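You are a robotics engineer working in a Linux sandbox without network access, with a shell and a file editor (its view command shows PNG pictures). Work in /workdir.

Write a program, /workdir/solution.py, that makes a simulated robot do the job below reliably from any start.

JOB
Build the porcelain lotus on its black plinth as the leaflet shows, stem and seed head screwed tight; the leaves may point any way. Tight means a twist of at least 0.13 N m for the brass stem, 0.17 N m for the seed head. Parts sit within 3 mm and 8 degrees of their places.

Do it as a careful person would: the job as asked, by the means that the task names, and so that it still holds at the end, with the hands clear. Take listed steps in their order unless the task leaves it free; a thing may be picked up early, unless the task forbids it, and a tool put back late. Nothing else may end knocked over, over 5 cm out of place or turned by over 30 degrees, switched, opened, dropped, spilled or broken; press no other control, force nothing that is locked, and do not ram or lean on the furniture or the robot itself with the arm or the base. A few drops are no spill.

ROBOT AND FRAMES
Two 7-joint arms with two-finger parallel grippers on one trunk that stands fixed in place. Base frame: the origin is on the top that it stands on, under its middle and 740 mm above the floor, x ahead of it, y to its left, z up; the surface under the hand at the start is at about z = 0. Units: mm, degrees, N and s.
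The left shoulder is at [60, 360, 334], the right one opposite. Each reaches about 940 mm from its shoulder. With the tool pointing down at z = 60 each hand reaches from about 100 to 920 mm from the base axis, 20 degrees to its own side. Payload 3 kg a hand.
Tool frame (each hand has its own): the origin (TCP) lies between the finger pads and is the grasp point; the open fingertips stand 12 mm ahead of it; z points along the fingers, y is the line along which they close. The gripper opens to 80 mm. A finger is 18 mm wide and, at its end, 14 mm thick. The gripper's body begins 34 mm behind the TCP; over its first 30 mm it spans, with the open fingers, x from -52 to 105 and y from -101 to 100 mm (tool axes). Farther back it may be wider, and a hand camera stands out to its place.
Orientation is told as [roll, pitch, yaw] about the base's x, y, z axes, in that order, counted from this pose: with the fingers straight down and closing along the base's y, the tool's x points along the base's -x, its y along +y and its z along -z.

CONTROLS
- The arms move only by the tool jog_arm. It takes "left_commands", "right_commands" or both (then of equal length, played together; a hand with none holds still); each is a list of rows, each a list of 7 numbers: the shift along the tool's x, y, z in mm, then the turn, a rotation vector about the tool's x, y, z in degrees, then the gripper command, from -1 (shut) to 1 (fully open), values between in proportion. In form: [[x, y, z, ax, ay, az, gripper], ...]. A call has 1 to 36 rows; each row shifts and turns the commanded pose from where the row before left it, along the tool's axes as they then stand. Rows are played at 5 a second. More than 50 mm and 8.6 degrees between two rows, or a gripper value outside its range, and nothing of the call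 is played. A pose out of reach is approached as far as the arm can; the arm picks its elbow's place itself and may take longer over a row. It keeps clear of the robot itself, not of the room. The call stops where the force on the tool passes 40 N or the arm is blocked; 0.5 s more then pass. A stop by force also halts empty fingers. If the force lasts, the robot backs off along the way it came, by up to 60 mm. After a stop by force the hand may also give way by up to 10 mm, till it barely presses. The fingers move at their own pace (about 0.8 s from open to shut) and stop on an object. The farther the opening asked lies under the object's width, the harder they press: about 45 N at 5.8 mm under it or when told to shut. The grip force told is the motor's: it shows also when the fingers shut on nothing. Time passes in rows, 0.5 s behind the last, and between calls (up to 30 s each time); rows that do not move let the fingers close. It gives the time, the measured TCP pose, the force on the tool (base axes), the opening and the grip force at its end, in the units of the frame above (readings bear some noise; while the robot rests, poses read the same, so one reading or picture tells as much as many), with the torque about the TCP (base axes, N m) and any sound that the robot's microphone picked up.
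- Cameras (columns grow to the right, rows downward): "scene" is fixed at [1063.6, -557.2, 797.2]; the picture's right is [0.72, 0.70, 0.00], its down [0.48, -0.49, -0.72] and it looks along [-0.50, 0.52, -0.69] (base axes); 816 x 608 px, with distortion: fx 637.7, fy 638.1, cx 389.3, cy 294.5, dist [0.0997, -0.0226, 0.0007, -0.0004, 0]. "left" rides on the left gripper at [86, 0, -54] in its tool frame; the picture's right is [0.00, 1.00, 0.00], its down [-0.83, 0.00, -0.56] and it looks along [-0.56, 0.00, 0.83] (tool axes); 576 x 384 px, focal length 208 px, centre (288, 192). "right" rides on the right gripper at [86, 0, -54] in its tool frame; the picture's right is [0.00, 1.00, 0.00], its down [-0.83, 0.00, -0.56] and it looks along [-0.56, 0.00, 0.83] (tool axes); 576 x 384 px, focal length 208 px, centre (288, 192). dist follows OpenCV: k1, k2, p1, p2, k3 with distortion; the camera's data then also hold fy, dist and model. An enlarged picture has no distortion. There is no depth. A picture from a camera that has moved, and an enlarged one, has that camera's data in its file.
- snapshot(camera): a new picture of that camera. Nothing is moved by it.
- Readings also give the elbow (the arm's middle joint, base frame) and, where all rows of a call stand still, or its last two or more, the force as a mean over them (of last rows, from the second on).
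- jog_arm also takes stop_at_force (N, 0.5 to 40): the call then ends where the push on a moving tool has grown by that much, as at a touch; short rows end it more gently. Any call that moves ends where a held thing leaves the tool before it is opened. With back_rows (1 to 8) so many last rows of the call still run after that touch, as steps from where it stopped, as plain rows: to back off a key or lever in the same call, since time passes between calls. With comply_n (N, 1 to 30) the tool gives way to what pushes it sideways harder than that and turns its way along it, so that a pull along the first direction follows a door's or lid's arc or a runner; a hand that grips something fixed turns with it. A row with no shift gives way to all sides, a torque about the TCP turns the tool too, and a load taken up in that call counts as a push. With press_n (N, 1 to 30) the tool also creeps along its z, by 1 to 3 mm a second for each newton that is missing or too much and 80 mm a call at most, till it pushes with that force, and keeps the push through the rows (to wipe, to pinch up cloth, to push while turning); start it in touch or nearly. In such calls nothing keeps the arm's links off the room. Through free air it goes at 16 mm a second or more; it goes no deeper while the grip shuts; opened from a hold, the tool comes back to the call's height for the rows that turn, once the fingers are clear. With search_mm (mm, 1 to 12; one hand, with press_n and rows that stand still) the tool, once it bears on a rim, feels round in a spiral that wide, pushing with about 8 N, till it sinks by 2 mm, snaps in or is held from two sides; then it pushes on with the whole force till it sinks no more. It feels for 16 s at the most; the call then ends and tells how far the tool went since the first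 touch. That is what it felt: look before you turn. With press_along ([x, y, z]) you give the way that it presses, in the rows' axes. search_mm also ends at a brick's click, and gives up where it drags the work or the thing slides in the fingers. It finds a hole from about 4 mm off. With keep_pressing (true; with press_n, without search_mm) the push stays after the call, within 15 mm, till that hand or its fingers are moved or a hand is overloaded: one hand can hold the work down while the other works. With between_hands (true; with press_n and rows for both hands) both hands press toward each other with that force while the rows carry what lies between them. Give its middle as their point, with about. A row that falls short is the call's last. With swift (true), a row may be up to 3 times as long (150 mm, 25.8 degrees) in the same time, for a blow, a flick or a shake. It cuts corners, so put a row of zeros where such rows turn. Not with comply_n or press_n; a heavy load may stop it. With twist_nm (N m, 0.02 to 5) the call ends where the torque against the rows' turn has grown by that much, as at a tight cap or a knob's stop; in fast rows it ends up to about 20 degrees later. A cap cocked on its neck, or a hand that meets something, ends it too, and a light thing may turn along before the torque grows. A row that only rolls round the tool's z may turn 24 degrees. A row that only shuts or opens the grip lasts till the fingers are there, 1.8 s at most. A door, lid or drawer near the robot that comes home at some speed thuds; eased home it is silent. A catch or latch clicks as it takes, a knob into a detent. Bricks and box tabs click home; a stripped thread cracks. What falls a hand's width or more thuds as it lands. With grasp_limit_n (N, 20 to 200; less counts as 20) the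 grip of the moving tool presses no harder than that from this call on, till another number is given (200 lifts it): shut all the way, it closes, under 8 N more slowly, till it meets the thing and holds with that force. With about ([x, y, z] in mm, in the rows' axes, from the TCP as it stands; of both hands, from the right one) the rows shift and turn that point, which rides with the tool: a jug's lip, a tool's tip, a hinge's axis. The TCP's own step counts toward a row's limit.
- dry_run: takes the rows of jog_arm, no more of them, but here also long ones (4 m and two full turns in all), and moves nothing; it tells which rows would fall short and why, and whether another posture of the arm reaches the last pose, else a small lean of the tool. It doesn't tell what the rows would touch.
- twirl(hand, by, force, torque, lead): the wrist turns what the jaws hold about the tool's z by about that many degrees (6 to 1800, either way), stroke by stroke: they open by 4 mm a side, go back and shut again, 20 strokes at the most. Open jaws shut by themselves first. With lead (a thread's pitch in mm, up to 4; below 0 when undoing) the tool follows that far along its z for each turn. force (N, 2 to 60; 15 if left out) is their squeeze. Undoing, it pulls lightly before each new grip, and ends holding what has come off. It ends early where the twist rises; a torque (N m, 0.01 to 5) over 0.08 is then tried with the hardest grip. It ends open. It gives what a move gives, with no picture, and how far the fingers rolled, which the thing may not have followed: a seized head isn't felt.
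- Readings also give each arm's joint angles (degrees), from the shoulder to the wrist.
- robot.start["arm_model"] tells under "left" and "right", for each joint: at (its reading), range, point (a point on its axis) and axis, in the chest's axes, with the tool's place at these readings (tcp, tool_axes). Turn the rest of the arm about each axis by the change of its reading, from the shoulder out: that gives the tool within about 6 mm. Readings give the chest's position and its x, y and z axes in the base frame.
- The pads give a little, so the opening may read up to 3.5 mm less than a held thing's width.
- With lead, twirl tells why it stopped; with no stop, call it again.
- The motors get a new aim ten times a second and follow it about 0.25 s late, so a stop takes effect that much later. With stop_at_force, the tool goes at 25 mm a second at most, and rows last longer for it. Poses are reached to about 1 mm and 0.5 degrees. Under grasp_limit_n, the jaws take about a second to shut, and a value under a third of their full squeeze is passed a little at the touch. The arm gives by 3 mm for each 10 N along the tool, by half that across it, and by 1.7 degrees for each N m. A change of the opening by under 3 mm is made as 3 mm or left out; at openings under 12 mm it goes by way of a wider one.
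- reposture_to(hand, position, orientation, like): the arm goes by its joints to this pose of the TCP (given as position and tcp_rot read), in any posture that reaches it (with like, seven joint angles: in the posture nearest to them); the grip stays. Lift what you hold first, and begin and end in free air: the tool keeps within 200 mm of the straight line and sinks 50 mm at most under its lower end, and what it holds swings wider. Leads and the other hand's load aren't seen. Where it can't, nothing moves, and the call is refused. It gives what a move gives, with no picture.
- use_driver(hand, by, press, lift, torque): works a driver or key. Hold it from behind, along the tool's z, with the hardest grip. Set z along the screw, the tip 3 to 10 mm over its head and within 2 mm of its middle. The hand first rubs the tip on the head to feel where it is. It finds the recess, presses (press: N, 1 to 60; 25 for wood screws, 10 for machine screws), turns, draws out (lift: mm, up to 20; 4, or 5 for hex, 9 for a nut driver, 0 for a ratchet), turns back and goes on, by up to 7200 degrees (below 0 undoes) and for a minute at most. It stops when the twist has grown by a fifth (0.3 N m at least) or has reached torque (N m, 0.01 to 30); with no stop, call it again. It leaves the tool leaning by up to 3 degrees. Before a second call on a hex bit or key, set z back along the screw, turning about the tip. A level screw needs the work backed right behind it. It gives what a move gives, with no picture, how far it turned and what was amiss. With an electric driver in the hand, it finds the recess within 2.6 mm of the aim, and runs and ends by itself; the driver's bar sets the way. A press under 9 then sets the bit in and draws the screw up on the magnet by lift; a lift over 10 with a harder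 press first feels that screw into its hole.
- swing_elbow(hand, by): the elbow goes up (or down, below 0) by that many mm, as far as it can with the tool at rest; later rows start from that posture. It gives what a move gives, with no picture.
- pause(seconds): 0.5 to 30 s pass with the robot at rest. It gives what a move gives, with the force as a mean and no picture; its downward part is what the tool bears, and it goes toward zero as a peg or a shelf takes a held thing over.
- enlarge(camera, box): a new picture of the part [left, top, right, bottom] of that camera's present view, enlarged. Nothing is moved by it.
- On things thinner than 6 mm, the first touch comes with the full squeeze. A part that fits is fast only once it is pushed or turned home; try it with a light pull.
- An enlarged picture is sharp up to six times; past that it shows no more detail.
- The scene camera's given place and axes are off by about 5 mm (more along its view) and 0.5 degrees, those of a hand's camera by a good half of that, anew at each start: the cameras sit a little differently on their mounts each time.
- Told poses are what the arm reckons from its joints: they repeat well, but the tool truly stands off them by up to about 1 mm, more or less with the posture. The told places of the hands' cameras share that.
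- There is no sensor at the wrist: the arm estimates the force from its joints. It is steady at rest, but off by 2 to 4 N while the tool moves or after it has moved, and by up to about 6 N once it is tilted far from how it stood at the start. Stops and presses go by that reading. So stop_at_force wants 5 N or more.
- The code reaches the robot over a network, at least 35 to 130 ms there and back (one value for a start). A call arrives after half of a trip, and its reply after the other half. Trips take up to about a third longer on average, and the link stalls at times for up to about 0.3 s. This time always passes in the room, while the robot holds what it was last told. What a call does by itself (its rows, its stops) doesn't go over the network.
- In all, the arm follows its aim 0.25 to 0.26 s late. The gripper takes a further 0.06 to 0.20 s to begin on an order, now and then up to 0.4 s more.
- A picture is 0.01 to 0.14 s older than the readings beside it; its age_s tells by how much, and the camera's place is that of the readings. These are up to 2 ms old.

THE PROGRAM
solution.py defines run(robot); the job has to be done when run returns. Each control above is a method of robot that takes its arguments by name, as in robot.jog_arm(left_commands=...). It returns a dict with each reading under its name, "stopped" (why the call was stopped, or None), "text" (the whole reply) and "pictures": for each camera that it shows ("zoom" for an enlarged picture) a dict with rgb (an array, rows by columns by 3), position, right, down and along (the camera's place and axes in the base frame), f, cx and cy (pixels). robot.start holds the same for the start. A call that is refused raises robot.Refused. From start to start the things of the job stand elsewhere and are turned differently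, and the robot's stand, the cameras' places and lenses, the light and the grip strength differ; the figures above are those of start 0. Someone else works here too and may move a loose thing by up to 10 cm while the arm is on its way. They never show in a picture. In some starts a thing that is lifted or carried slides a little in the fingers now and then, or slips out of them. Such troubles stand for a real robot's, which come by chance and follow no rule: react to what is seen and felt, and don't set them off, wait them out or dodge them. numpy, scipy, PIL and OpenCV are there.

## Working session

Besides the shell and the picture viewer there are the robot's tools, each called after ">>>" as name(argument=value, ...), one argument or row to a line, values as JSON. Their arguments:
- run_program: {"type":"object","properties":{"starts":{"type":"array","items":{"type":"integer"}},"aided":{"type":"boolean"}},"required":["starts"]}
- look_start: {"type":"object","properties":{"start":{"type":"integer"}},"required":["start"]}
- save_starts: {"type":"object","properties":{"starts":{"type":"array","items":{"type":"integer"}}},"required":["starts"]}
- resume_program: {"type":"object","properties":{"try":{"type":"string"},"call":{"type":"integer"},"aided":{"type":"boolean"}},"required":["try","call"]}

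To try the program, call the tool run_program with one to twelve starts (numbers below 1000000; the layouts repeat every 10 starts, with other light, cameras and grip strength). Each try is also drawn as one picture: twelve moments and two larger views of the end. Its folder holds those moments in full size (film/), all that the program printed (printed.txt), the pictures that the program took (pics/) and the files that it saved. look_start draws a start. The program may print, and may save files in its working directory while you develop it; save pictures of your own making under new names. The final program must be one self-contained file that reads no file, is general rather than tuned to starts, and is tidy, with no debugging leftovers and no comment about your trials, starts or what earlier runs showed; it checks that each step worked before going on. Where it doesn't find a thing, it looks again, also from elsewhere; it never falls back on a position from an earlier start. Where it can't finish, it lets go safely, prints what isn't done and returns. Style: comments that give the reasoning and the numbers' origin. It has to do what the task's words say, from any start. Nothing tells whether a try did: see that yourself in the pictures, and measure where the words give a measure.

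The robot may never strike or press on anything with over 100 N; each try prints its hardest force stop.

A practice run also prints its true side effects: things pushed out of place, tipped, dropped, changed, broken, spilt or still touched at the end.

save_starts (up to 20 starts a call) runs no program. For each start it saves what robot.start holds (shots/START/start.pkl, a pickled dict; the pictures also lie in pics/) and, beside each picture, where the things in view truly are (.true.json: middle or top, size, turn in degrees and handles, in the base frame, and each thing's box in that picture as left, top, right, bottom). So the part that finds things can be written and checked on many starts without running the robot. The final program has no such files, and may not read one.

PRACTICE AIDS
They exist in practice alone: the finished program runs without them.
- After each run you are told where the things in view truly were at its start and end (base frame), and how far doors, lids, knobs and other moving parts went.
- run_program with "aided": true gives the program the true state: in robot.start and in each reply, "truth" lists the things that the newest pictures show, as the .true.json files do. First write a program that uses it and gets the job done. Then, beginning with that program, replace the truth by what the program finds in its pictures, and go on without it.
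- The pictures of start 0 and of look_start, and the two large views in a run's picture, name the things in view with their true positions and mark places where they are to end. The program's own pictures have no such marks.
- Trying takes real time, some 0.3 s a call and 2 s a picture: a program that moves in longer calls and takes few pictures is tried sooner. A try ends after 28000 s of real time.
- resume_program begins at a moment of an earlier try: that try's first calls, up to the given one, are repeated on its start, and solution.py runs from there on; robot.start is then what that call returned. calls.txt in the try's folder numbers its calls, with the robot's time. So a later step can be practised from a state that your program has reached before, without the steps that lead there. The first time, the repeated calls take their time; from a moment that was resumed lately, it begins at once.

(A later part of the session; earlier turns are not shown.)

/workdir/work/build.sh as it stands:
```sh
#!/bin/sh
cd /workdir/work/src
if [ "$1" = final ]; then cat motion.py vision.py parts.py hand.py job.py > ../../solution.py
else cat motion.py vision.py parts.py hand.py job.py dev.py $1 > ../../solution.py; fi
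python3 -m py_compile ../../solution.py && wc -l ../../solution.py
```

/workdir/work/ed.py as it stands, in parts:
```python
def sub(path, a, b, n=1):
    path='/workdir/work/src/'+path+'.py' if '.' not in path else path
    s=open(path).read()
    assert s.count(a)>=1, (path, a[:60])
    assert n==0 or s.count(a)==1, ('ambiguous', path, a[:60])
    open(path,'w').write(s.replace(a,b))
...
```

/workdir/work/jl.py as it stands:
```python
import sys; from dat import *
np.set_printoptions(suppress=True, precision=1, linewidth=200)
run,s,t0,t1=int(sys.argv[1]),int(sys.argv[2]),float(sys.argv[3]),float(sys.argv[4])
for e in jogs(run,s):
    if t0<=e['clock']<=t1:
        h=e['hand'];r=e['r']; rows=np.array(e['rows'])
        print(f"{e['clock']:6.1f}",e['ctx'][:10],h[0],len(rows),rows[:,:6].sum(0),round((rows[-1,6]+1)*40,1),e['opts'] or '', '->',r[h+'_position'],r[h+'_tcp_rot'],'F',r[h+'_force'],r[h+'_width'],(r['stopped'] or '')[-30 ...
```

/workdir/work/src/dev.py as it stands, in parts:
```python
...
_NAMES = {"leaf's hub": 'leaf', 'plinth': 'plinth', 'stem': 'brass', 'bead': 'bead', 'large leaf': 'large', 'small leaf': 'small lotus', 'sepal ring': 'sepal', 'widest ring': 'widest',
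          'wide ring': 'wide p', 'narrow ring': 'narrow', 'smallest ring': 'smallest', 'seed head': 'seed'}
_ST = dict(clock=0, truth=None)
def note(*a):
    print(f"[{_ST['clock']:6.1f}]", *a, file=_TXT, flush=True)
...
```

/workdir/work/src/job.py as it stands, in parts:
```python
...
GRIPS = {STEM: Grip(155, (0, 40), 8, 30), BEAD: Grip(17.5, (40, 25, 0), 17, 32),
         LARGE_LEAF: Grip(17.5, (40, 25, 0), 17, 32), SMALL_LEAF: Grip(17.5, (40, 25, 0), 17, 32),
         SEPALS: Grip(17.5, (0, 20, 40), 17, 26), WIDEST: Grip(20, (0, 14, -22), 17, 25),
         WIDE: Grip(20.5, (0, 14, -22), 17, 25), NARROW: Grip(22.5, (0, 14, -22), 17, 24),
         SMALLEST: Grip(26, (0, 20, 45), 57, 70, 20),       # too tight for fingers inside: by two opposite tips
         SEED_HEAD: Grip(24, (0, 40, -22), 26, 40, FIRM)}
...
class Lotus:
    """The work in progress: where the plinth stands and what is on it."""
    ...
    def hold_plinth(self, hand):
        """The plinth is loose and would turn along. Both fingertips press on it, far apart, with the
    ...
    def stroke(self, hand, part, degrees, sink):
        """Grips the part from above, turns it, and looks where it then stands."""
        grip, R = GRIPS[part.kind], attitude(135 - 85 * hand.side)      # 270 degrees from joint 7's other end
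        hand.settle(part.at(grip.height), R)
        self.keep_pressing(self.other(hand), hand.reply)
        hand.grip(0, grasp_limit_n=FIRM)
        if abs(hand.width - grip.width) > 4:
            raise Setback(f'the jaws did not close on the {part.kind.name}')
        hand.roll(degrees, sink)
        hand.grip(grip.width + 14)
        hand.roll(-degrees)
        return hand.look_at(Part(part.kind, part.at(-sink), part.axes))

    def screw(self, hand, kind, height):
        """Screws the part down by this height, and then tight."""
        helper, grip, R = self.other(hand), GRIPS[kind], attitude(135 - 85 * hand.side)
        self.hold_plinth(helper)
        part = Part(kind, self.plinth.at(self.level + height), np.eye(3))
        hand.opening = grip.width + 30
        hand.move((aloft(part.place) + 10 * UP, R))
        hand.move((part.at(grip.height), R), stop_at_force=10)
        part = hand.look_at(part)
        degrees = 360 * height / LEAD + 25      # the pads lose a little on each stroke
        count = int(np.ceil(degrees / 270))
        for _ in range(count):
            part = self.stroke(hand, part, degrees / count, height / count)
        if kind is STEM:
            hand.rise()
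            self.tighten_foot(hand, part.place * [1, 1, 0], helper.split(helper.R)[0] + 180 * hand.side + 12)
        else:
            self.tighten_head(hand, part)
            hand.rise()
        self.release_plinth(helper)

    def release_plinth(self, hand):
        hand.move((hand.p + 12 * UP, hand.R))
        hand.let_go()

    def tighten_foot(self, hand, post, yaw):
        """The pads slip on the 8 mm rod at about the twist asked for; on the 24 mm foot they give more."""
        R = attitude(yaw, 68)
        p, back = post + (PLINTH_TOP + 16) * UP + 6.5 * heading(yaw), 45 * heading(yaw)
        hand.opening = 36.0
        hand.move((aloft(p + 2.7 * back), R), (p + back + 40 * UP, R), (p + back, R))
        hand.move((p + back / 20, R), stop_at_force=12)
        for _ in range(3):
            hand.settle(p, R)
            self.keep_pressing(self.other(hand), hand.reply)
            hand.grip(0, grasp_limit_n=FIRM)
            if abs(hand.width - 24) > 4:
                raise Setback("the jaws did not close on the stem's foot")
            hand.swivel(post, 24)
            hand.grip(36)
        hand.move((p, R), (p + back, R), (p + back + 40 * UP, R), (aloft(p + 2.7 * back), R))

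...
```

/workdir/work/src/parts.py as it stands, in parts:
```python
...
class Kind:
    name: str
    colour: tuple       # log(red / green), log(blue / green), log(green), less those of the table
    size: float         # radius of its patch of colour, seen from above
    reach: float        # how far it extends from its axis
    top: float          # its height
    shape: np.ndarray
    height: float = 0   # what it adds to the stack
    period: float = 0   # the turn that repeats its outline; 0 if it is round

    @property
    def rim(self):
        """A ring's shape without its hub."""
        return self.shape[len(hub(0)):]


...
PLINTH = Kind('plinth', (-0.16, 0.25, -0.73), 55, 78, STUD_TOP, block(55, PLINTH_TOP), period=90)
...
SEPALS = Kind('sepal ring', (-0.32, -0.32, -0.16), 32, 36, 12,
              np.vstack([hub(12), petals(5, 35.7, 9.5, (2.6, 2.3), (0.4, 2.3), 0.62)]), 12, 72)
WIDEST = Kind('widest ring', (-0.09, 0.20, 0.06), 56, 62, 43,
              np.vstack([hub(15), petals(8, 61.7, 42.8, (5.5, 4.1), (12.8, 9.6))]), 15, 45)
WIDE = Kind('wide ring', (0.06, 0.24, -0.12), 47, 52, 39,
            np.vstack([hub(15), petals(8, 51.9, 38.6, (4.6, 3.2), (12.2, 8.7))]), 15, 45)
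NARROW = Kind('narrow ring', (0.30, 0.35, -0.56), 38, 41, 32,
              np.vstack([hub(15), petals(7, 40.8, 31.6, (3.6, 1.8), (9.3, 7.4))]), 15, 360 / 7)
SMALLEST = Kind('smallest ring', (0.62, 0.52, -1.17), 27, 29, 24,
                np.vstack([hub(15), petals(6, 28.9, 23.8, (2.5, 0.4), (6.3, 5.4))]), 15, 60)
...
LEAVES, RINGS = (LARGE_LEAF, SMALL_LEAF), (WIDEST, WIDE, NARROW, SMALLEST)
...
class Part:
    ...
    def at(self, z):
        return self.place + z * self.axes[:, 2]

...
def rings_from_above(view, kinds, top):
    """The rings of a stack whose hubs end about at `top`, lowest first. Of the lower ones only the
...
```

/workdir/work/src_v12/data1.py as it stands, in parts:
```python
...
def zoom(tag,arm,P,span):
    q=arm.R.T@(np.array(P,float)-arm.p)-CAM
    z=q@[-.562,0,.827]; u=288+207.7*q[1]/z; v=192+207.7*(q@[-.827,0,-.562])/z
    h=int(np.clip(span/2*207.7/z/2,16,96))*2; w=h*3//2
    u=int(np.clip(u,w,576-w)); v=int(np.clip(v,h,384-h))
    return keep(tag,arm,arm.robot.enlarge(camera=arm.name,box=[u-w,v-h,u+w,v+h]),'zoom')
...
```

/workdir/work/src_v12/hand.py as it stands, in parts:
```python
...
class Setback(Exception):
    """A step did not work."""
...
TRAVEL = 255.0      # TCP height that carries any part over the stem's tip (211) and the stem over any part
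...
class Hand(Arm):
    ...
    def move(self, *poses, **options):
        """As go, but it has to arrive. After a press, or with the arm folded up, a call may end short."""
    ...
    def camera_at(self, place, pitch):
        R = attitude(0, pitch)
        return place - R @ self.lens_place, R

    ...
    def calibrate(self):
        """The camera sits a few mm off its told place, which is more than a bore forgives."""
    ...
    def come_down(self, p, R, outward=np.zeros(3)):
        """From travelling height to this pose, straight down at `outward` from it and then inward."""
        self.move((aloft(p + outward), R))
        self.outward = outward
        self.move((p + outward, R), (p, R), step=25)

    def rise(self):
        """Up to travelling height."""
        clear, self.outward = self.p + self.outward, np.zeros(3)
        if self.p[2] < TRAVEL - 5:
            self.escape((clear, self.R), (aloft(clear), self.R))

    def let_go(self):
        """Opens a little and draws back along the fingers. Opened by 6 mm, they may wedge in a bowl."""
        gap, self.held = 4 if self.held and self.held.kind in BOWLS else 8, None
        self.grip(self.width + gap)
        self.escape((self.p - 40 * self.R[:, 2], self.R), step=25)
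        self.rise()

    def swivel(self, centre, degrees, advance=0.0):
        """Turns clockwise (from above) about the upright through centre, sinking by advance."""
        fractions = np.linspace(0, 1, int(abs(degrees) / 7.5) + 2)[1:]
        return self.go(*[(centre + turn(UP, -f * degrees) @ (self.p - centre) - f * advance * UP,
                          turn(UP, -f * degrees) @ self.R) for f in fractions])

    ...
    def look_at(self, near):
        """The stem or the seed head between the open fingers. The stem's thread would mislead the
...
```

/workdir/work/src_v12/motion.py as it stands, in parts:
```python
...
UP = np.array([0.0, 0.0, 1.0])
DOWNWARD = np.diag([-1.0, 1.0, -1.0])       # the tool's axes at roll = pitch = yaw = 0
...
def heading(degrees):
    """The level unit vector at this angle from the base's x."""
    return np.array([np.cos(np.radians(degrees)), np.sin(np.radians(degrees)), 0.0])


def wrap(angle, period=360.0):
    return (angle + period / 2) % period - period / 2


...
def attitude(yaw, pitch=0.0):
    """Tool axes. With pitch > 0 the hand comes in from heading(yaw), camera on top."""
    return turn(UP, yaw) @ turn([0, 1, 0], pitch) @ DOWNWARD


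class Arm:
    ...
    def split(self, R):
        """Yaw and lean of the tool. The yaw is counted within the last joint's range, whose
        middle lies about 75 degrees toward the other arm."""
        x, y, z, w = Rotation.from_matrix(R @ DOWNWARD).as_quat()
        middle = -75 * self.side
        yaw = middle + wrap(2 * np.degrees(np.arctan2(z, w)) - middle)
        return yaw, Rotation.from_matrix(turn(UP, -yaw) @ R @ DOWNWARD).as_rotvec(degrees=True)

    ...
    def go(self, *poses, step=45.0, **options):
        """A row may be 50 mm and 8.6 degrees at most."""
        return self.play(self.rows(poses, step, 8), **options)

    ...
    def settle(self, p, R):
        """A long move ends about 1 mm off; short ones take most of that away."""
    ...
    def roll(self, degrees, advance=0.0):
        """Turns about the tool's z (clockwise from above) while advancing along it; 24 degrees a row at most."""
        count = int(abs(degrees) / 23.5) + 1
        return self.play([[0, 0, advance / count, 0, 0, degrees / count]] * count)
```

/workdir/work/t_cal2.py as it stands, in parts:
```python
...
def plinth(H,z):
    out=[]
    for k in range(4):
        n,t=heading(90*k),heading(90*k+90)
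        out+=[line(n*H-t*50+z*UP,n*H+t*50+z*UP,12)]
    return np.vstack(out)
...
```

```bash
cd /workdir/work; python3 jl.py 35 7506 160 235 | cut -c1-190 | grep -E "^ *[0-9.]+ (tighte|swivel|hold_p|screw|roll)" | head -50
```

```text
 168.2 hold_plint l 13 [-22.7 -38.2 220.4  62.7  46.5 -61.3] 68.0  -> [472.9, 193.9, 209.3] [-0.8, 69.3, 89.9] F [0.5, -0.2, 3.4] 68.0 
 171.3 hold_plint l 6 [-106.7  -11.5  170.5   -5.    -0.1    1.7] 68.0  -> [474.5, 74.6, 49.7] [-0.1, 69.3, 85.0] F [1.5, -0.6, 1.8] 68.0 
 173.6 hold_plint l 11 [-13.1   0.    4.9  -0.   -0.    0. ] 68.0 {'stop_at_force': 8} -> [475.4, 74.1, 42.6] [0.0, 69.3, 85.1] F [0.2, 0.0, 2.7] 68.0 , as far along as the tool got
 175.3 hold_plint l 6 [0. 0. 0. 0. 0. 0.] 68.0 {'press_n': 22, 'press_along': [-0.9354440308298672, 5.551115123125783e-17, 0.3534748437792571], 'keep_pressing': True} -> [476.6, 74.1, 42.6] 
 181.5 screw r 28 [-107.5  -24.5   33.5   63.8   36.4 -201.1] 38.0  -> [472.0, 44.2, 265.3] [0.0, 0.3, -139.8] F [-0.3, 0.1, 0.3] 38.3 
 185.2 screw r 2 [-0.1 -0.4 78.8 -0.  -0.3  0.2] 38.0 {'stop_at_force': 10} -> [471.2, 44.6, 186.3] [-0.1, -0.1, -140.0] F [1.4, 0.1, -0.1] 38.3 
 191.8 roll r 10 [  0.    0.    0.8   0.    0.  230.1] 0.0  -> [470.0, 43.5, 186.8] [0.0, 0.0, -10.7] F [1.8, 3.7, 2.2] 7.9 
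 195.9 roll r 10 [   0.     0.     0.     0.     0.  -230.1] 22.0  -> [468.3, 43.1, 186.0] [0.3, 0.0, -139.8] F [-0.2, -0.5, -1.5] 22.0 
 202.7 roll r 10 [  0.    0.    0.8   0.    0.  230.1] 0.0  -> [469.0, 43.1, 186.0] [-0.1, 0.0, -10.6] F [3.0, 3.5, 0.7] 7.9 
 206.6 roll r 10 [   0.     0.     0.     0.     0.  -230.1] 22.0  -> [468.2, 42.1, 185.1] [0.3, -0.3, -140.0] F [1.5, -0.3, -1.5] 22.0 
 208.2 screw r 3 [ -0.6   0.4 -69.5   0.    0.    0. ] 22.0  -> [467.6, 41.5, 254.5] [0.3, -0.3, -140.5] F [0.3, 1.5, -1.9] 22.0 
 216.0 tighten_fo r 36 [  30.8   -7.2   10.5 -137.4   62.2  227.2] 36.0  -> [483.1, -76.0, 254.4] [0.3, 63.1, -59.5] F [0.5, 1.4, -2.2] 35.8 
 218.3 tighten_fo r 9 [-169.1   -2.6  140.7  -21.1    5.2    9.7] 36.0  -> [474.9, -8.6, 46.2] [0.4, 68.2, -82.5] F [-0.6, 0.9, -0.7] 35.8 
 220.6 tighten_fo r 1 [15.5 -0.8 39.3 -0.2 -0.2  0.2] 36.0 {'stop_at_force': 12} -> [468.5, 33.2, 45.1] [0.2, 68.1, -82.7] F [0.6, -0.2, 0.0] 35.8 
 221.3 tighten_fo r 1 [ 1.7  0.4  1.7 -0.2 -0.1  0.2] 36.0  -> [469.3, 35.1, 46.6] [-1.1, 68.0, -84.4] F [0.6, -0.7, -0.3] 35.8 
 222.1 tighten_fo r 1 [-0.4 -0.7  0.6  0.1 -0.  -0.5] 36.0  -> [468.0, 35.5, 45.4] [0.4, 68.1, -83.1] F [-0.1, -0.3, 0.4] 35.8 
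 222.8 tighten_fo r 1 [ 0.5  0.6 -0.3  0.4 -0.1  0. ] 36.0  -> [468.3, 35.4, 46.8] [0.4, 68.1, -82.6] F [-0.8, 0.1, 0.4] 35.8 
 223.7 tighten_fo r 1 [0. 0. 0. 0. 0. 0.] 0.0 {'grasp_limit_n': 32} -> [469.7, 36.0, 47.3] [0.8, 67.6, -82.3] F [1.8, 1.4, 1.1] 23.2 
 226.8 swivel r 36 [ -0.   -1.9  -0.1 223.4   1.3 -92.1] 0.0  -> [469.3, 32.3, 47.0] [-0.7, 67.4, -35.7] F [1.1, 0.0, -0.9] 22.7 d pose is now the measured one
 228.2 tighten_fo r 1 [0. 0. 0. 0. 0. 0.] 36.0  -> [469.3, 32.2, 46.9] [-0.7, 67.4, -35.8] F [-0.1, 3.2, -1.6] 35.6 
 230.2 tighten_fo r 7 [  0.3   1.2   3.1 -44.5   0.7  18. ] 36.0  -> [468.5, 35.8, 47.3] [0.3, 67.8, -82.9] F [-0.4, -1.7, 2.5] 36.4 
 230.9 tighten_fo r 1 [-1.3  0.   0.2  0.1  0.2  0.1] 36.0  -> [468.3, 36.0, 46.8] [-0.2, 67.8, -83.4] F [-0.8, -2.2, 4.5] 36.2 
 231.6 tighten_fo r 1 [-1.   0.2 -0.2  0.   0.2 -0.1] 36.0  -> [468.3, 35.7, 46.1] [-0.2, 67.8, -83.4] F [-1.0, -1.0, 4.3] 36.2 
 233.4 tighten_fo l 6 [0. 0. 0. 0. 0. 0.] 68.0 {'press_n': 22, 'press_along': [-0.9366721892483976, 0.0006112268764592033, 0.35020684786325856], 'keep_pressing': True} -> [478.6, 73.5, 42.5]
 234.5 tighten_fo r 1 [0. 0. 0. 0. 0. 0.] 0.0 {'grasp_limit_n': 32} -> [465.7, 36.2, 46.0] [-0.6, 68.0, -83.4] F [-6.9, -2.1, 6.2] 23.2 
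```

```bash
cd /workdir/work; sed -n 212,257p src/job.py; grep -h "jog swivel\|jog tighten\|jog hold_plinth.*passed\|passed" ../runs/03[1-5]_*/log.txt | cut -c1-150 | head -20; grep -l "passed" ../runs/03[1-5]_*/log.txt
```

```text
        if abs(hand.width - grip.width) > 4:
            hand.let_go()
            raise Setback(f'the jaws did not close on the {kind.name}')
        if kind is BEAD and seen.axes[:, 2] @ R[:, 0] < -0.5:
            seen = seen.reversed()
        hand.held, hand.source = seen.seen_from(hand.p, hand.R), (hand.p, hand.R, hand.outward)
        hand.held.place[1] -= hand.held.at(-hand.held.place @ hand.held.axes[:, 2])[1]      # the jaws centre it
        hand.move((hand.p + 14 * UP, hand.R), step=10)
        hand.rise()
        if abs(hand.held.axes[1, 2]) > 0.7 or abs(hand.pitch_needed) > 100:
            avoid.clear()       # it will lie differently
            self.set_aside(hand, seen, survey)
            raise Setback(f'the {kind.name} lay awkwardly')

    def put_back(self, hand):
        """Sets the held part down where it came from; the stem, whose peg is hard to meet, on the plinth."""
        p, R, out = hand.source
        if hand.held.kind is STEM:
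            R = self.threading_axes(hand)
            p = self.plinth.at(PLINTH_TOP - 5) + [0, 33 * hand.side, 0] - R @ hand.held.place
        hand.rise()
        hand.come_down(p + (14 if out.any() else 35) * UP, R, out)
        for _ in range(3):
            if hand.go((p, R), stop_at_force=7) or 'blocked' not in hand.reply['stopped']:
                break
        hand.let_go()

    def set_aside(self, hand, part, survey):
        """Lays a part down in the open, where it can be gripped as it has to go on. The hand
        cannot turn it right over, so what was upside down is laid on its side."""
        places = grid(np.arange(460, 581, 20), hand.side * np.arange(240, 381, 20), [BOARD + 3])
        crowding = survey.crowding(places[:, None] + grid(steps(54, 6), steps(54, 6), [0]), part)
        hand.source = places[crowding.argmin()], hand.source[1] @ turn([0, 1, 0], -70 * (part.tilt > 135)), 0 * UP
        self.put_back(hand)

    # ------------------------------------------------ threading

    def threading_axes(self, hand):
        """Tool axes that hold the part upright and turned as it is to sit. A leaning hand comes from its own side."""
        kind = hand.held.kind
        yaw = 0.8 * hand.pitch_needed * hand.side + FIRST_TURN / 2 * (kind in TURNS)
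        if kind in LEAVES or kind in PETAL_YAWS:
            yaw += wrap(self.wanted_yaw(kind) - hand.held.moved(0, hand.upright(yaw)).yaw, kind.period)
        return hand.upright(yaw)

    def aim(self, hand):
[ 657.9]    jog hold_plinth right stopped in row 3 (right hand): the force on the tool passed  [] [] [471.2, -63.4, 42.0] [0.3, 1.0, 0.1] 67.7
[ 664.3]    jog screw left stopped in row 1 (right hand): the force on the tool passed  [] [] [470.1, -9.8, 231.1] [0.5, -1.3, -0.7] 55.9
[ 664.3] SETBACK in screw the left hand did not get through: stopped in row 1 (right hand): the force on the tool passed its limit at 40 N (the readin
[ 292.6]    jog pick_up right stopped in row 1 (right hand): the force on the tool passed  [] [] [493.6, 27.8, 112.8] [-1.2, -0.8, 0.6] 32.3
[ 292.6] SETBACK in pick_up the right hand did not get through: stopped in row 1 (right hand): the force on the tool passed its limit at 45 N (the rea
[ 491.4]    jog pick_up left stopped in row 1 (left hand): the force on the tool passed i [] [] [351.5, 420.2, 29.1] [-0.3, 0.0, -0.1] 27.2
[ 297.4]    jog pick_up right stopped in row 1 (right hand): the force on the tool passed  [] [] [493.0, -23.0, 112.9] [1.2, -0.1, 1.5] 32.1
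[ 297.4] SETBACK in pick_up the right hand did not get through: stopped in row 1 (right hand): the force on the tool passed its limit at 44 N (the rea
[ 334.0]    jog pick_up right stopped in row 1 (right hand): the force on the tool passed  [] [] [494.9, -24.7, 112.7] [0.5, -0.1, 0.4] 31.7
[ 334.0] SETBACK in pick_up the right hand did not get through: stopped in row 1 (right hand): the force on the tool passed its limit at 44 N (the rea
[ 353.4]    jog pick_up right stopped in row 1 (right hand): the force on the tool passed  [] [] [496.3, -10.2, 112.4] [0.9, -0.1, 1.6] 31.9
[ 353.4] SETBACK in pick_up the right hand did not get through: stopped in row 1 (right hand): the force on the tool passed its limit at 41 N (the rea
[ 370.9]    jog pick_up right stopped in row 1 (right hand): the force on the tool passed  [] [] [492.9, 3.0, 112.9] [1.2, 0.7, -1.0] 32.3
[ 370.9] SETBACK in pick_up the right hand did not get through: stopped in row 1 (right hand): the force on the tool passed its limit at 43 N (the rea
[ 390.2]    jog pick_up right stopped in row 1 (right hand): the force on the tool passed  [] [] [492.9, -22.2, 113.2] [0.5, -0.2, 0.1] 31.7
[ 390.2] SETBACK in pick_up the right hand did not get through: stopped in row 1 (right hand): the force on the tool passed its limit at 45 N (the rea
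[ 408.8]    jog pick_up right stopped in row 1 (right hand): the force on the tool passed  [] [] [495.4, -11.4, 112.6] [1.0, 1.5, 2.1] 31.9
[ 408.8] SETBACK in pick_up the right hand did not get through: stopped in row 1 (right hand): the force on the tool passed its limit at 44 N (the rea
[ 783.7]    jog hold_plinth right stopped in row 4 (right hand): the force on the tool passed  [] [] [466.4, -75.0, 42.8] [2.8, -4.6, 1.7] 68.0
[ 226.8]    jog swivel right stopped in row 13 (left hand): the force on the tool passed  [] [] [469.3, 32.3, 47.0] [1.1, 0.0, -0.9] 22.7
../runs/031_start130/log.txt
../runs/031_start4026/log.txt
../runs/031_start4027/log.txt
../runs/033_start147/log.txt
../runs/035_start7506/log.txt
```

```bash
cd /workdir/work
python3 - <<'E'
from ed import *
sub('motion','''        """Yaw and lean of the tool. The yaw is counted within the last joint's range, whose
        middle lies about 75 degrees toward the other arm."""
        x, y, z, w = Rotation.from_matrix(R @ DOWNWARD).as_quat()
        middle = -75 * self.side
''','''        """Yaw and lean of the tool. The yaw is counted within the last joint's range, whose middle lies
        about 75 degrees toward the other arm. A hand that lies flat turns farther to its own side."""
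        x, y, z, w = Rotation.from_matrix(R @ DOWNWARD).as_quat()
        middle = -self.side * (75 if -R[2, 2] > np.cos(np.radians(62)) else 15)
''')
sub('hand','''    @property
    def pitch_needed(self):''','''    def centre_on(self, near):
        """As look_at. A single look is about 1 mm off, enough to rock the plinth when the hand
        turns about that point; two from opposite sides cancel that."""
        self.go((self.look_at(near).place * [1, 1, 0] + self.p[2] * UP, self.R))
        self.roll(180)
        opposite = self.look_at(near)
        self.roll(-180)
        part = self.look_at(near)
        return Part(part.kind, (part.place + opposite.place) / 2, part.axes)

    @property
    def pitch_needed(self):''')
sub('job','''        """Grips the part from above, turns it, and looks where it then stands."""''',
'''        """Grips the part from above, turns it, and looks where it then stands. A hand that followed
        every small shift would walk the plinth along, so it keeps to its place while it can."""''')
sub('job','''        return hand.look_at(Part(part.kind, part.at(-sink), part.axes))
''','''        seen = hand.look_at(Part(part.kind, part.at(-sink), part.axes))
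        if np.hypot(*(seen.place - part.place)[:2]) > 3.5:
            return hand.centre_on(seen)
        seen.place[:2] = part.place[:2]
        return seen
''')
sub('job',"        part = hand.look_at(part)\n","        part = hand.centre_on(part)\n")
sub('job','''            hand.rise()
            self.tighten_foot(hand, part.place * [1, 1, 0], helper''','''            hand.rise()
            known, self.plinth.place = self.plinth.place, part.place * [1, 1, 0]
            if np.linalg.norm(self.plinth.place - known) > 4:       # it has slid, and may have turned as well
                self.release_plinth(helper)
                self.hold_plinth(helper)
            self.tighten_foot(hand, self.plinth.place, helper''')
sub('job','''            if abs(hand.width - 24) > 4:
                raise Setback("the jaws did not close on the stem's foot")
            hand.swivel(post, 24)
''','''            if abs(hand.width - 24) > 4 or not hand.swivel(post, 24):
                raise Setback("the jaws do not turn the stem's foot")
''')
E
grep -n "RINGS\|== 11\|threaded" ../runs/035_start200/log.txt | tail -8 | cut -c1-160; head -5 ../runs/035_start200/calls.txt; head -12 src/x_shuf.py
```

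```text
213:[ 536.4]   threaded base [469.41 -11.11 160.72] lowest 161.0 tcp [469.8 -11.  179.9] 16 [ 0.1 -2.4  0. ] [-0.2, -0.1, 1.0]
224:[ 552.5]   #115 RINGS plinth 0 est [0, 0] true [0, -1, 0]
234:[ 582.5]   threaded base [469.6  -11.05 170.85] lowest 170.0 tcp [469.  -11.2 191. ] 8 [ 0.2 -0.2 -0. ] [-1.3, 0.2, 1.3]
245:[ 597.6]   #126 RINGS plinth 0 est [0, 0, -1] true [0, -1, 0, -1]
254:[ 621.8]   threaded base [469.65 -10.82 188.42] lowest 188.4 tcp [468.5 -11.4 215.3] 29 [ 0.2 -0.1  0. ] [-1.0, -0.6, -0.2]
260:[ 625.9] == 11 seed head elbows [[165.9, -368.2, 642.8], [143.2, 345.1, 650.0]]
274:[ 659.1]   threaded base [469.85 -11.08 207.54] lowest 207.0 tcp [470.  -11.1 231.2] 23 [ 0.3 -0.1  0. ] [-1.3, 0.8, 0.9]
276:[ 666.3]   #141 RINGS plinth 0 est [0, -1, -1, 0] true [0, -1, 0, -1, 0]
1 1.4 s jog_arm
2 1.9 s enlarge
3 3.6 s jog_arm
4 4.1 s enlarge
5 4.8 s snapshot

# ---- shuffle test: parts are put down anywhere and have to be found and picked again
import os as _os, random as _random
_START = int(_os.getcwd().rsplit('start', 1)[-1]) if 'start' in _os.getcwd() else -1
if 2000 <= _START < 3000 or 4000 <= _START < 5000:
    _ST['cap'] = 1500 + 500 * (_START >= 4000)
    _rng, _SEEN, _ONLY = _random.Random(_START), {}, [None]
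    _wrap(Hand, 'survey', lambda r, h: _SEEN.__setitem__(h.name, _ST['truth']))
    _spots = Survey.spots
    def _spots2(s, kind):
        found = _spots(s, kind)
        return [f for f in found if np.hypot(*(f[1][0] - _ONLY[0])[:2]) < 30] if kind is BEAD and _ONLY[0] is not None else found
```

```bash
cd /workdir/work; grep -c "jog swivel" ../runs/0{29,30,31,32,33,35}_*/log.txt | grep -v ":0"; awk '$2>662 && $2<668' ../runs/035_start200/calls.txt; sed -n 274,282p ../runs/035_start200/log.txt | cut -c1-220; grep "ALL" ../runs/035_start200/log.txt | tail -1 | cut -c1-400
cat > src/x_exp.py <<'E'

# ---- experiments: stem only from a start; ring turning when resumed late
_run0 = _run
class _Late:
    def __init__(s, robot):
        s._r = robot
        s.start = dict(robot.pause(seconds=0.5))
        s.start['pictures'] = {n: robot.snapshot(camera=n)['pictures'][n] for n in ('left', 'right')}
    def __getattr__(s, n): return getattr(s._r, n)
def _yaws(hand, lotus):
    hand.opening = 80.0
    hand.move(hand.camera_at(lotus.plinth.at(TRAVEL + 125), 34))
    view = hand.zoom(lotus.plinth.at(lotus.level), 72)
    rings = rings_from_above(view, list(RINGS), lotus.plinth.at(lotus.level))
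    T = _ST['truth']
    return rings, np.array([[t['yaw'] for t in T if _NAMES[k.name] in t['name']][0] for k in (SEPALS, *RINGS)])
def _turn(s, hand, ring, degrees, depth, opening=17, beyond=2):
    kind, grip = ring.kind, GRIPS[ring.kind]
    if kind is SMALLEST:
        hand.opening = grip.opening
        hand.come_down(ring.at(depth + 25), attitude(wrap(ring.yaw + 90, kind.period)))
        hand.settle(ring.at(depth), hand.R)
        hand.grip(0, grasp_limit_n=grip.force)
        w, p = hand.width, hand.p
        hand.roll(degrees)
        hand.let_go()
        return w, p
    yaw, play = wrap(ring.yaw - degrees / 2, kind.period) + degrees / 2, np.sign(degrees) * 80 / kind.reach
    R = attitude(yaw, 0)
    hand.opening = opening
    tip = ring.at(kind.top) + (kind.reach + beyond) * heading(yaw)
    hand.come_down(tip + 16 * UP, R)
    hand.go((tip + depth * UP, R), step=2, stop_at_force=6)
    w, p = hand.reply[hand.name + '_force'], hand.p
    hand.swivel(ring.place, degrees + play)
    hand.swivel(ring.place, -play)
    hand.rise()
    return w, p
def _run(robot):
    global ORDER
    if robot.start['clock'] < 100:
        ORDER = ORDER[:1]
        return _run0(robot)
    s = Lotus(_Late(robot))
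    for hand in s.hands: hand.rise()
    for hand in s.hands: hand.calibrate()
    s.plinth = Part(PLINTH, np.array([469.85, -11.08, 0]), np.eye(3))
    for k in ORDER[:-1]: s.stack.append(Part(k, s.plinth.at(s.level), np.eye(3)))
    hand = s.hands[0]
    rings, y = _yaws(hand, s)
    for kind, deg, *args in PLAN:
        ring = rings[RINGS.index(kind)]
        try: w, p = _turn(s, hand, ring, deg, *args)
        except Setback as e: w, p = e, hand.p; hand.let_go()
        rings, y2 = _yaws(hand, s)
        note('EXP', kind.name, deg, args, 'ring', ring.place, 'tcp', p, w, 'turned', wrap(y - y2))
        y = y2
PLAN = [(SMALLEST, 15, 28.5), (SMALLEST, -15, 28.5), (SMALLEST, 15, 30.5), (SMALLEST, -15, 30.5),
        (NARROW, 15, 3, 13), (NARROW, -15, 3, 13), (NARROW, 15, 1, 15), (NARROW, -15, 1, 15),
        (WIDE, 15, 2, 13), (WIDE, -15, 2, 13), (WIDEST, 15, 1, 13), (WIDEST, -15, 1, 13), (SMALLEST, 15, 26)]
E
./build.sh x_exp.py
```

```text
../runs/035_start7506/log.txt:3
517 663.4 s jog_arm
518 664.4 s jog_arm
519 666.3 s jog_arm
520 666.7 s enlarge
[ 659.1]   threaded base [469.85 -11.08 207.54] lowest 207.0 tcp [470.  -11.1 231.2] 23 [ 0.3 -0.1  0. ] [-1.3, 0.8, 0.9]
[ 661.1]     turn left 45 T [0.01, -0.1, -0.03] F [-2.3, 2.0, 1.7] 32.7 26.0 [470.2 -10.9 231.1]
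[ 666.3]   #141 RINGS plinth 0 est [0, -1, -1, 0] true [0, -1, 0, -1, 0]
[ 670.0]   #142 fit_plinth 0.61 plinth [471.43 -11.42   0.  ] ax [ 0.   0.  57.3] yaw -0.4 TRUE [470.0, -11.0, 21.0] yaw 90.0 tilt 0
[ 670.0]   #142 fit_plinth 0.61 plinth [471.43 -11.42   0.  ] ax [ 0.   0.  57.3] yaw 89.6 TRUE [470.0, -11.0, 21.0] yaw 90.0 tilt 0
[ 670.0]   #142 fit_plinth 0.61 plinth [471.43 -11.42   0.  ] ax [ 0.   0.  57.3] yaw 89.6 TRUE [470.0, -11.0, 21.0] yaw 90.0 tilt 0
[ 674.9]    jog hold_plinth right stopped in row 9 (right hand): the force on the tool changed [] [] [468.4, -65.7, 42.8] [-1.9, 0.7, 0.5] 68.1
[ 676.6]   hold right [469.5 -64.9  42.7] [-2.5, 0.8, 21.6]
[ 680.7]   #143 look_at 0.64 seed head [469.88 -11.35 207.13] ax [ 0.   0.  57.3] yaw 2.7 TRUE [470.0, -11.0, 220.0] yaw 157.0 tilt 0
[ 815.6] ALL inspect lotus_plin:21/90/0 stem_bead:119/62/0 large_lotu:71/-6/0 stem_bead:87/-117/0 small_lotu:103/-3/0 stem_bead:55/93/0 sepal_ring:134/161/0 widest_pet:162/-47/0 wide_petal:175/111/0 narrow_pet:186/88/0 smallest_p:197/119/0 brass_stem:121/-159/0 seed_head:213/-158/0
1741 ../../solution.py
```

>>> run_program(
  starts=[7506,145,147,137,7001,143,7505,135],
  aided=true,
)

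```text
start 7506: the program ran to its end; ended at 175 s after 128 calls; force stops 0; side effects: none; picture: runs/036_start7506/film.png
truly, at the start (base frame, mm): lotus plinth middle [470.0, 40.0, 21.0], turned 90.0 degrees; stem bead middle [620.0, -170.0, 19.0], turned 90.0 degrees; large lotus leaf middle [609.0, -276.0, 17.0], turned -92.0 degrees; stem bead middle [555.0, -170.0, 19.0], turned 90.0 degrees; small lotus leaf middle [513.0, -270.0, 17.0], turned -86.0 degrees; stem bead middle [490.0, -170.0, 19.0], turned 90.0 degrees; sepal ring middle [401.0, -350.0, 16.0], turned -57.0 degrees; widest petal ring middle [351.0, 420.0, 29.0], turned -151.0 degrees; wide petal ring middle [624.0, 299.0, 30.0], turned 101.0 degrees; narrow petal ring middle [617.0, 430.0, 26.0], turned 79.0 degrees; smallest petal ring middle [504.0, 277.0, 22.0], turned 91.0 degrees; brass stem middle [395.0, -180.0, 101.0], turned 180.0 degrees; seed head middle [409.0, 276.0, 23.0], turned -179.0 degrees; petal board middle [523.0, 353.0, 5.0], turned 91.0 degrees; stem board middle [495.0, -250.0, 10.0], turned 90.0 degrees
truly, at the end (base frame, mm): lotus plinth middle [469.0, 41.0, 21.0], turned 89.0 degrees; stem bead middle [620.0, -170.0, 19.0], turned 90.0 degrees; large lotus leaf middle [609.0, -276.0, 17.0], turned -92.0 degrees; stem bead middle [555.0, -170.0, 19.0], turned 90.0 degrees; small lotus leaf middle [513.0, -270.0, 17.0], turned -86.0 degrees; stem bead middle [490.0, -170.0, 19.0], turned 90.0 degrees; sepal ring middle [401.0, -350.0, 16.0], turned -57.0 degrees; widest petal ring middle [351.0, 420.0, 29.0], turned -151.0 degrees; wide petal ring middle [624.0, 299.0, 30.0], turned 101.0 degrees; narrow petal ring middle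 [617.0, 430.0, 26.0], turned 79.0 degrees; smallest petal ring middle [504.0, 277.0, 22.0], turned 91.0 degrees; brass stem middle [469.0, 41.0, 121.0], turned -159.0 degrees; seed head middle [409.0, 276.0, 23.0], turned -179.0 degrees; petal board middle [523.0, 353.0, 5.0], turned 91.0 degrees; stem board middle [495.0, -250.0, 10.0], turned 90.0 degrees

start 145: the program ran to its end; ended at 175 s after 124 calls; force stops 0; side effects: none; picture: runs/036_start145/film.png
truly, at the start (base frame, mm): lotus plinth middle [470.0, -10.0, 21.0], turned 90.0 degrees; stem bead middle [620.0, -411.0, 19.0], turned -144.0 degrees; large lotus leaf middle [609.0, -326.0, 17.0], turned -92.0 degrees; stem bead middle [555.0, -220.0, 19.0], turned 90.0 degrees; small lotus leaf middle [513.0, -320.0, 17.0], turned -86.0 degrees; stem bead middle [490.0, -220.0, 19.0], turned 90.0 degrees; sepal ring middle [423.0, -416.0, 16.0], turned -57.0 degrees; widest petal ring middle [392.0, 345.0, 32.0], turned -157.0 degrees; wide petal ring middle [615.0, 238.0, 30.0], turned 101.0 degrees; narrow petal ring middle [598.0, 389.0, 26.0], turned 158.0 degrees; smallest petal ring middle [495.0, 217.0, 22.0], turned 91.0 degrees; brass stem middle [395.0, -230.0, 101.0], turned 180.0 degrees; seed head middle [400.0, 215.0, 23.0], turned -179.0 degrees; stem board middle [495.0, -300.0, 10.0], turned 90.0 degrees; petal board middle [514.0, 292.0, 5.0], turned 91.0 degrees; lotus leaflet middle [190.0, -10.0, 133.0], turned 90.0 degrees
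truly, at the end (base frame, mm): lotus plinth middle [471.0, -12.0, 21.0], turned 87.0 degrees; stem bead middle [620.0, -411.0, 19.0], turned -144.0 degrees; large lotus leaf middle [609.0, -326.0, 17.0], turned -92.0 degrees; stem bead middle [555.0, -220.0, 19.0], turned 90.0 degrees; small lotus leaf middle [513.0, -320.0, 17.0], turned -86.0 degrees; stem bead middle [490.0, -220.0, 19.0], turned 90.0 degrees; sepal ring middle [423.0, -416.0, 16.0], turned -57.0 degrees; widest petal ring middle [392.0, 345.0, 32.0], turned -157.0 degrees; wide petal ring middle [615.0, 238.0, 30.0], turned 101.0 degrees; narrow petal ring middle [598.0, 389.0, 26.0], turned 158.0 degrees; smallest petal ring middle [495.0, 217.0, 22.0], turned 91.0 degrees; brass stem middle [471.0, -12.0, 121.0], turned -160.0 degrees; seed head middle [400.0, 215.0, 23.0], turned -179.0 degrees; petal board middle [514.0, 292.0, 5.0], turned 91.0 degrees; stem board middle [495.0, -300.0, 10.0], turned 90.0 degrees

start 147: the program ran to its end; ended at 184 s after 128 calls; force stops 0; side effects: none; picture: runs/036_start147/film.png
truly, at the start (base frame, mm): lotus plinth middle [470.0, -10.0, 21.0], turned 90.0 degrees; stem bead middle [403.0, -445.0, 9.0], turned -5.0 degrees; large lotus leaf middle [608.0, -327.0, 17.0], turned -92.0 degrees; stem bead middle [471.0, -406.0, 19.0], turned -91.0 degrees; small lotus leaf middle [512.0, -321.0, 17.0], turned -86.0 degrees; stem bead middle [490.0, -220.0, 19.0], turned 90.0 degrees; sepal ring middle [405.0, -342.0, 16.0], turned 90.0 degrees; widest petal ring middle [417.0, 433.0, 24.0], turned 164.0 degrees; wide petal ring middle [595.0, 225.0, 30.0], turned 100.0 degrees; narrow petal ring middle [595.0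, 366.0, 26.0], turned -59.0 degrees; smallest petal ring middle [419.0, 299.0, 22.0], turned 99.0 degrees; brass stem middle [395.0, -230.0, 101.0], turned 180.0 degrees; seed head middle [346.0, 299.0, 23.0], turned 57.0 degrees; petal board middle [495.0, 280.0, 5.0], turned 90.0 degrees; stem board middle [495.0, -300.0, 10.0], turned 90.0 degrees; lotus leaflet middle [190.0, -10.0, 133.0], turned 90.0 degrees
truly, at the end (base frame, mm): lotus plinth middle [470.0, -10.0, 21.0], turned 90.0 degrees; stem bead middle [403.0, -445.0, 9.0], turned -5.0 degrees; large lotus leaf middle [608.0, -327.0, 17.0], turned -92.0 degrees; stem bead middle [471.0, -406.0, 19.0], turned -91.0 degrees; small lotus leaf middle [512.0, -321.0, 17.0], turned -86.0 degrees; stem bead middle [490.0, -220.0, 19.0], turned 90.0 degrees; sepal ring middle [405.0, -343.0, 16.0], turned 90.0 degrees; widest petal ring middle [417.0, 433.0, 24.0], turned 164.0 degrees; wide petal ring middle [595.0, 225.0, 30.0], turned 100.0 degrees; narrow petal ring middle [595.0, 366.0, 26.0], turned -59.0 degrees; smallest petal ring middle [419.0, 299.0, 22.0], turned 99.0 degrees; brass stem middle [470.0, -10.0, 121.0], turned -157.0 degrees; seed head middle [346.0, 299.0, 23.0], turned 57.0 degrees; stem board middle [495.0, -300.0, 10.0], turned 90.0 degrees; petal board middle [495.0, 280.0, 5.0], turned 90.0 degrees

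start 137: the program ran to its end; ended at 186 s after 125 calls; force stops 0; side effects: none; picture: runs/036_start137/film.png
truly, at the start (base frame, mm): lotus plinth middle [470.0, -10.0, 21.0], turned 90.0 degrees; stem bead middle [403.0, -445.0, 9.0], turned -5.0 degrees; large lotus leaf middle [608.0, -327.0, 17.0], turned -92.0 degrees; stem bead middle [471.0, -406.0, 19.0], turned -91.0 degrees; small lotus leaf middle [512.0, -321.0, 17.0], turned -86.0 degrees; stem bead middle [490.0, -220.0, 19.0], turned 90.0 degrees; sepal ring middle [405.0, -342.0, 16.0], turned 90.0 degrees; widest petal ring middle [417.0, 433.0, 24.0], turned 164.0 degrees; wide petal ring middle [595.0, 225.0, 30.0], turned 100.0 degrees; narrow petal ring middle [595.0, 366.0, 26.0], turned -59.0 degrees; smallest petal ring middle [419.0, 299.0, 22.0], turned 99.0 degrees; brass stem middle [395.0, -230.0, 101.0], turned 180.0 degrees; seed head middle [346.0, 299.0, 23.0], turned 57.0 degrees; petal board middle [495.0, 280.0, 5.0], turned 90.0 degrees; stem board middle [495.0, -300.0, 10.0], turned 90.0 degrees
truly, at the end (base frame, mm): lotus plinth middle [470.0, -10.0, 21.0], turned 90.0 degrees; stem bead middle [403.0, -445.0, 9.0], turned -5.0 degrees; large lotus leaf middle [608.0, -327.0, 17.0], turned -92.0 degrees; stem bead middle [471.0, -406.0, 19.0], turned -91.0 degrees; small lotus leaf middle [512.0, -321.0, 17.0], turned -86.0 degrees; stem bead middle [490.0, -220.0, 19.0], turned 90.0 degrees; sepal ring middle [405.0, -342.0, 16.0], turned 90.0 degrees; widest petal ring middle [417.0, 433.0, 24.0], turned 164.0 degrees; wide petal ring middle [595.0, 225.0, 30.0], turned 100.0 degrees; narrow petal ring middle [595.0, 366.0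, 26.0], turned -59.0 degrees; smallest petal ring middle [419.0, 299.0, 22.0], turned 99.0 degrees; brass stem middle [470.0, -10.0, 121.0], turned -158.0 degrees; seed head middle [346.0, 299.0, 23.0], turned 57.0 degrees; stem board middle [495.0, -300.0, 10.0], turned 90.0 degrees; petal board middle [495.0, 280.0, 5.0], turned 90.0 degrees

start 7001: the program ran to its end; ended at 187 s after 125 calls; force stops 0; side effects: none; picture: runs/036_start7001/film.png
truly, at the start (base frame, mm): lotus plinth middle [470.0, -10.0, 21.0], turned 90.0 degrees; stem bead middle [620.0, -220.0, 19.0], turned 90.0 degrees; large lotus leaf middle [609.0, -326.0, 17.0], turned -92.0 degrees; stem bead middle [432.0, -355.0, 19.0], turned 125.0 degrees; small lotus leaf middle [513.0, -320.0, 17.0], turned -86.0 degrees; stem bead middle [490.0, -220.0, 19.0], turned 90.0 degrees; sepal ring middle [382.0, -416.0, 16.0], turned 93.0 degrees; widest petal ring middle [397.0, 389.0, 32.0], turned 162.0 degrees; wide petal ring middle [611.0, 232.0, 30.0], turned 96.0 degrees; narrow petal ring middle [593.0, 393.0, 26.0], turned -163.0 degrees; smallest petal ring middle [490.0, 220.0, 22.0], turned 86.0 degrees; brass stem middle [395.0, -230.0, 101.0], turned 180.0 degrees; seed head middle [395.0, 226.0, 23.0], turned 176.0 degrees; stem board middle [495.0, -300.0, 10.0], turned 90.0 degrees; petal board middle [515.0, 293.0, 5.0], turned 86.0 degrees; lotus leaflet middle [169.0, 2.0, 133.0], turned 93.0 degrees
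truly, at the end (base frame, mm): lotus plinth middle [470.0, -10.0, 21.0], turned 90.0 degrees; stem bead middle [620.0, -220.0, 19.0], turned 90.0 degrees; large lotus leaf middle [609.0, -326.0, 17.0], turned -92.0 degrees; stem bead middle [432.0, -355.0, 19.0], turned 126.0 degrees; small lotus leaf middle [513.0, -320.0, 17.0], turned -86.0 degrees; stem bead middle [490.0, -220.0, 19.0], turned 90.0 degrees; sepal ring middle [382.0, -416.0, 16.0], turned 94.0 degrees; widest petal ring middle [397.0, 389.0, 32.0], turned 162.0 degrees; wide petal ring middle [611.0, 232.0, 30.0], turned 96.0 degrees; narrow petal ring middle [593.0, 393.0, 26.0], turned -163.0 degrees; smallest petal ring middle [490.0, 220.0, 22.0], turned 86.0 degrees; brass stem middle [470.0, -10.0, 121.0], turned -157.0 degrees; seed head middle [395.0, 226.0, 23.0], turned 176.0 degrees; petal board middle [515.0, 293.0, 5.0], turned 86.0 degrees; stem board middle [495.0, -300.0, 10.0], turned 90.0 degrees

start 143: the program ran to its end; ended at 178 s after 125 calls; force stops 0; side effects: none; picture: runs/036_start143/film.png
truly, at the start (base frame, mm): lotus plinth middle [470.0, -10.0, 21.0], turned 90.0 degrees; stem bead middle [620.0, -220.0, 19.0], turned 90.0 degrees; large lotus leaf middle [609.0, -326.0, 17.0], turned -92.0 degrees; stem bead middle [587.0, -439.0, 9.0], turned 1.0 degrees; small lotus leaf middle [513.0, -320.0, 17.0], turned -86.0 degrees; stem bead middle [490.0, -220.0, 19.0], turned 90.0 degrees; sepal ring middle [408.0, -397.0, 16.0], turned -92.0 degrees; widest petal ring middle [380.0, 388.0, 32.0], turned -177.0 degrees; wide petal ring middle [595.0, 225.0, 30.0], turned 100.0 degrees; narrow petal ring middle [568.0,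 432.0, 17.0], turned 72.0 degrees; smallest petal ring middle [475.0, 205.0, 22.0], turned 90.0 degrees; brass stem middle [395.0, -230.0, 101.0], turned 180.0 degrees; seed head middle [544.0, 342.0, 23.0], turned 116.0 degrees; stem board middle [495.0, -300.0, 10.0], turned 90.0 degrees; petal board middle [495.0, 280.0, 5.0], turned 90.0 degrees
truly, at the end (base frame, mm): lotus plinth middle [470.0, -10.0, 21.0], turned 90.0 degrees; stem bead middle [620.0, -220.0, 19.0], turned 90.0 degrees; large lotus leaf middle [609.0, -326.0, 17.0], turned -92.0 degrees; stem bead middle [587.0, -439.0, 9.0], turned 1.0 degrees; small lotus leaf middle [513.0, -320.0, 17.0], turned -86.0 degrees; stem bead middle [490.0, -220.0, 19.0], turned 90.0 degrees; sepal ring middle [408.0, -397.0, 16.0], turned -92.0 degrees; widest petal ring middle [380.0, 388.0, 32.0], turned -177.0 degrees; wide petal ring middle [595.0, 225.0, 30.0], turned 100.0 degrees; narrow petal ring middle [568.0, 432.0, 17.0], turned 72.0 degrees; smallest petal ring middle [475.0, 205.0, 22.0], turned 90.0 degrees; brass stem middle [470.0, -10.0, 121.0], turned -157.0 degrees; seed head middle [544.0, 342.0, 23.0], turned 116.0 degrees; stem board middle [495.0, -300.0, 10.0], turned 90.0 degrees; petal board middle [495.0, 280.0, 5.0], turned 90.0 degrees

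start 7505: the program ran to its end; ended at 188 s after 130 calls; force stops 0; side effects: none; picture: runs/036_start7505/film.png
truly, at the start (base frame, mm): lotus plinth middle [470.0, -10.0, 21.0], turned 90.0 degrees; stem bead middle [620.0, -411.0, 19.0], turned -144.0 degrees; large lotus leaf middle [608.0, -327.0, 17.0], turned -92.0 degrees; stem bead middle [555.0, -220.0, 19.0], turned 90.0 degrees; small lotus leaf middle [512.0, -321.0, 17.0], turned -86.0 degrees; stem bead middle [490.0, -220.0, 19.0], turned 90.0 degrees; sepal ring middle [422.0, -416.0, 16.0], turned -57.0 degrees; widest petal ring middle [393.0, 345.0, 32.0], turned -157.0 degrees; wide petal ring middle [615.0, 238.0, 30.0], turned 101.0 degrees; narrow petal ring middle [598.0, 389.0, 26.0], turned 158.0 degrees; smallest petal ring middle [495.0, 216.0, 22.0], turned 91.0 degrees; brass stem middle [395.0, -230.0, 101.0], turned 180.0 degrees; seed head middle [400.0, 215.0, 23.0], turned -179.0 degrees; petal board middle [514.0, 292.0, 5.0], turned 91.0 degrees; stem board middle [495.0, -300.0, 10.0], turned 90.0 degrees; lotus leaflet middle [190.0, -10.0, 133.0], turned 90.0 degrees
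truly, at the end (base frame, mm): lotus plinth middle [470.0, -10.0, 21.0], turned 90.0 degrees; stem bead middle [620.0, -411.0, 19.0], turned -144.0 degrees; large lotus leaf middle [608.0, -327.0, 17.0], turned -92.0 degrees; stem bead middle [555.0, -220.0, 19.0], turned 90.0 degrees; small lotus leaf middle [512.0, -321.0, 17.0], turned -86.0 degrees; stem bead middle [490.0, -220.0, 19.0], turned 90.0 degrees; sepal ring middle [422.0, -416.0, 16.0], turned -57.0 degrees; widest petal ring middle [393.0, 345.0, 32.0], turned -157.0 degrees; wide petal ring middle [615.0, 238.0, 30.0], turned 101.0 degrees; narrow petal ring middle [598.0, 389.0, 26.0], turned 158.0 degrees; smallest petal ring middle [495.0, 216.0, 22.0], turned 91.0 degrees; brass stem middle [470.0, -10.0, 121.0], turned -157.0 degrees; seed head middle [400.0, 215.0, 23.0], turned -179.0 degrees; petal board middle [514.0, 292.0, 5.0], turned 91.0 degrees; stem board middle [495.0, -300.0, 10.0], turned 90.0 degrees

start 135: the program ran to its end; ended at 186 s after 126 calls; force stops 0; side effects: none; picture: runs/036_start135/film.png
truly, at the start (base frame, mm): lotus plinth middle [470.0, -10.0, 21.0], turned 90.0 degrees; stem bead middle [620.0, -411.0, 19.0], turned -144.0 degrees; large lotus leaf middle [608.0, -327.0, 17.0], turned -92.0 degrees; stem bead middle [555.0, -220.0, 19.0], turned 90.0 degrees; small lotus leaf middle [512.0, -321.0, 17.0], turned -86.0 degrees; stem bead middle [490.0, -220.0, 19.0], turned 90.0 degrees; sepal ring middle [422.0, -416.0, 16.0], turned -57.0 degrees; widest petal ring middle [393.0, 345.0, 32.0], turned -157.0 degrees; wide petal ring middle [615.0, 238.0, 30.0], turned 101.0 degrees; narrow petal ring middle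 [598.0, 389.0, 26.0], turned 158.0 degrees; smallest petal ring middle [495.0, 216.0, 22.0], turned 91.0 degrees; brass stem middle [395.0, -230.0, 101.0], turned 180.0 degrees; seed head middle [400.0, 215.0, 23.0], turned -179.0 degrees; petal board middle [514.0, 292.0, 5.0], turned 91.0 degrees; stem board middle [495.0, -300.0, 10.0], turned 90.0 degrees; lotus leaflet middle [190.0, -10.0, 133.0], turned 90.0 degrees
truly, at the end (base frame, mm): lotus plinth middle [469.0, -10.0, 21.0], turned 90.0 degrees; stem bead middle [620.0, -411.0, 19.0], turned -144.0 degrees; large lotus leaf middle [608.0, -327.0, 17.0], turned -92.0 degrees; stem bead middle [555.0, -220.0, 19.0], turned 90.0 degrees; small lotus leaf middle [512.0, -321.0, 17.0], turned -86.0 degrees; stem bead middle [490.0, -220.0, 19.0], turned 90.0 degrees; sepal ring middle [422.0, -416.0, 16.0], turned -57.0 degrees; widest petal ring middle [393.0, 345.0, 32.0], turned -157.0 degrees; wide petal ring middle [615.0, 238.0, 30.0], turned 101.0 degrees; narrow petal ring middle [598.0, 389.0, 26.0], turned 158.0 degrees; smallest petal ring middle [495.0, 216.0, 22.0], turned 91.0 degrees; brass stem middle [469.0, -10.0, 121.0], turned -158.0 degrees; seed head middle [400.0, 215.0, 23.0], turned -179.0 degrees; petal board middle [514.0, 292.0, 5.0], turned 91.0 degrees; stem board middle [495.0, -300.0, 10.0], turned 90.0 degrees
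```

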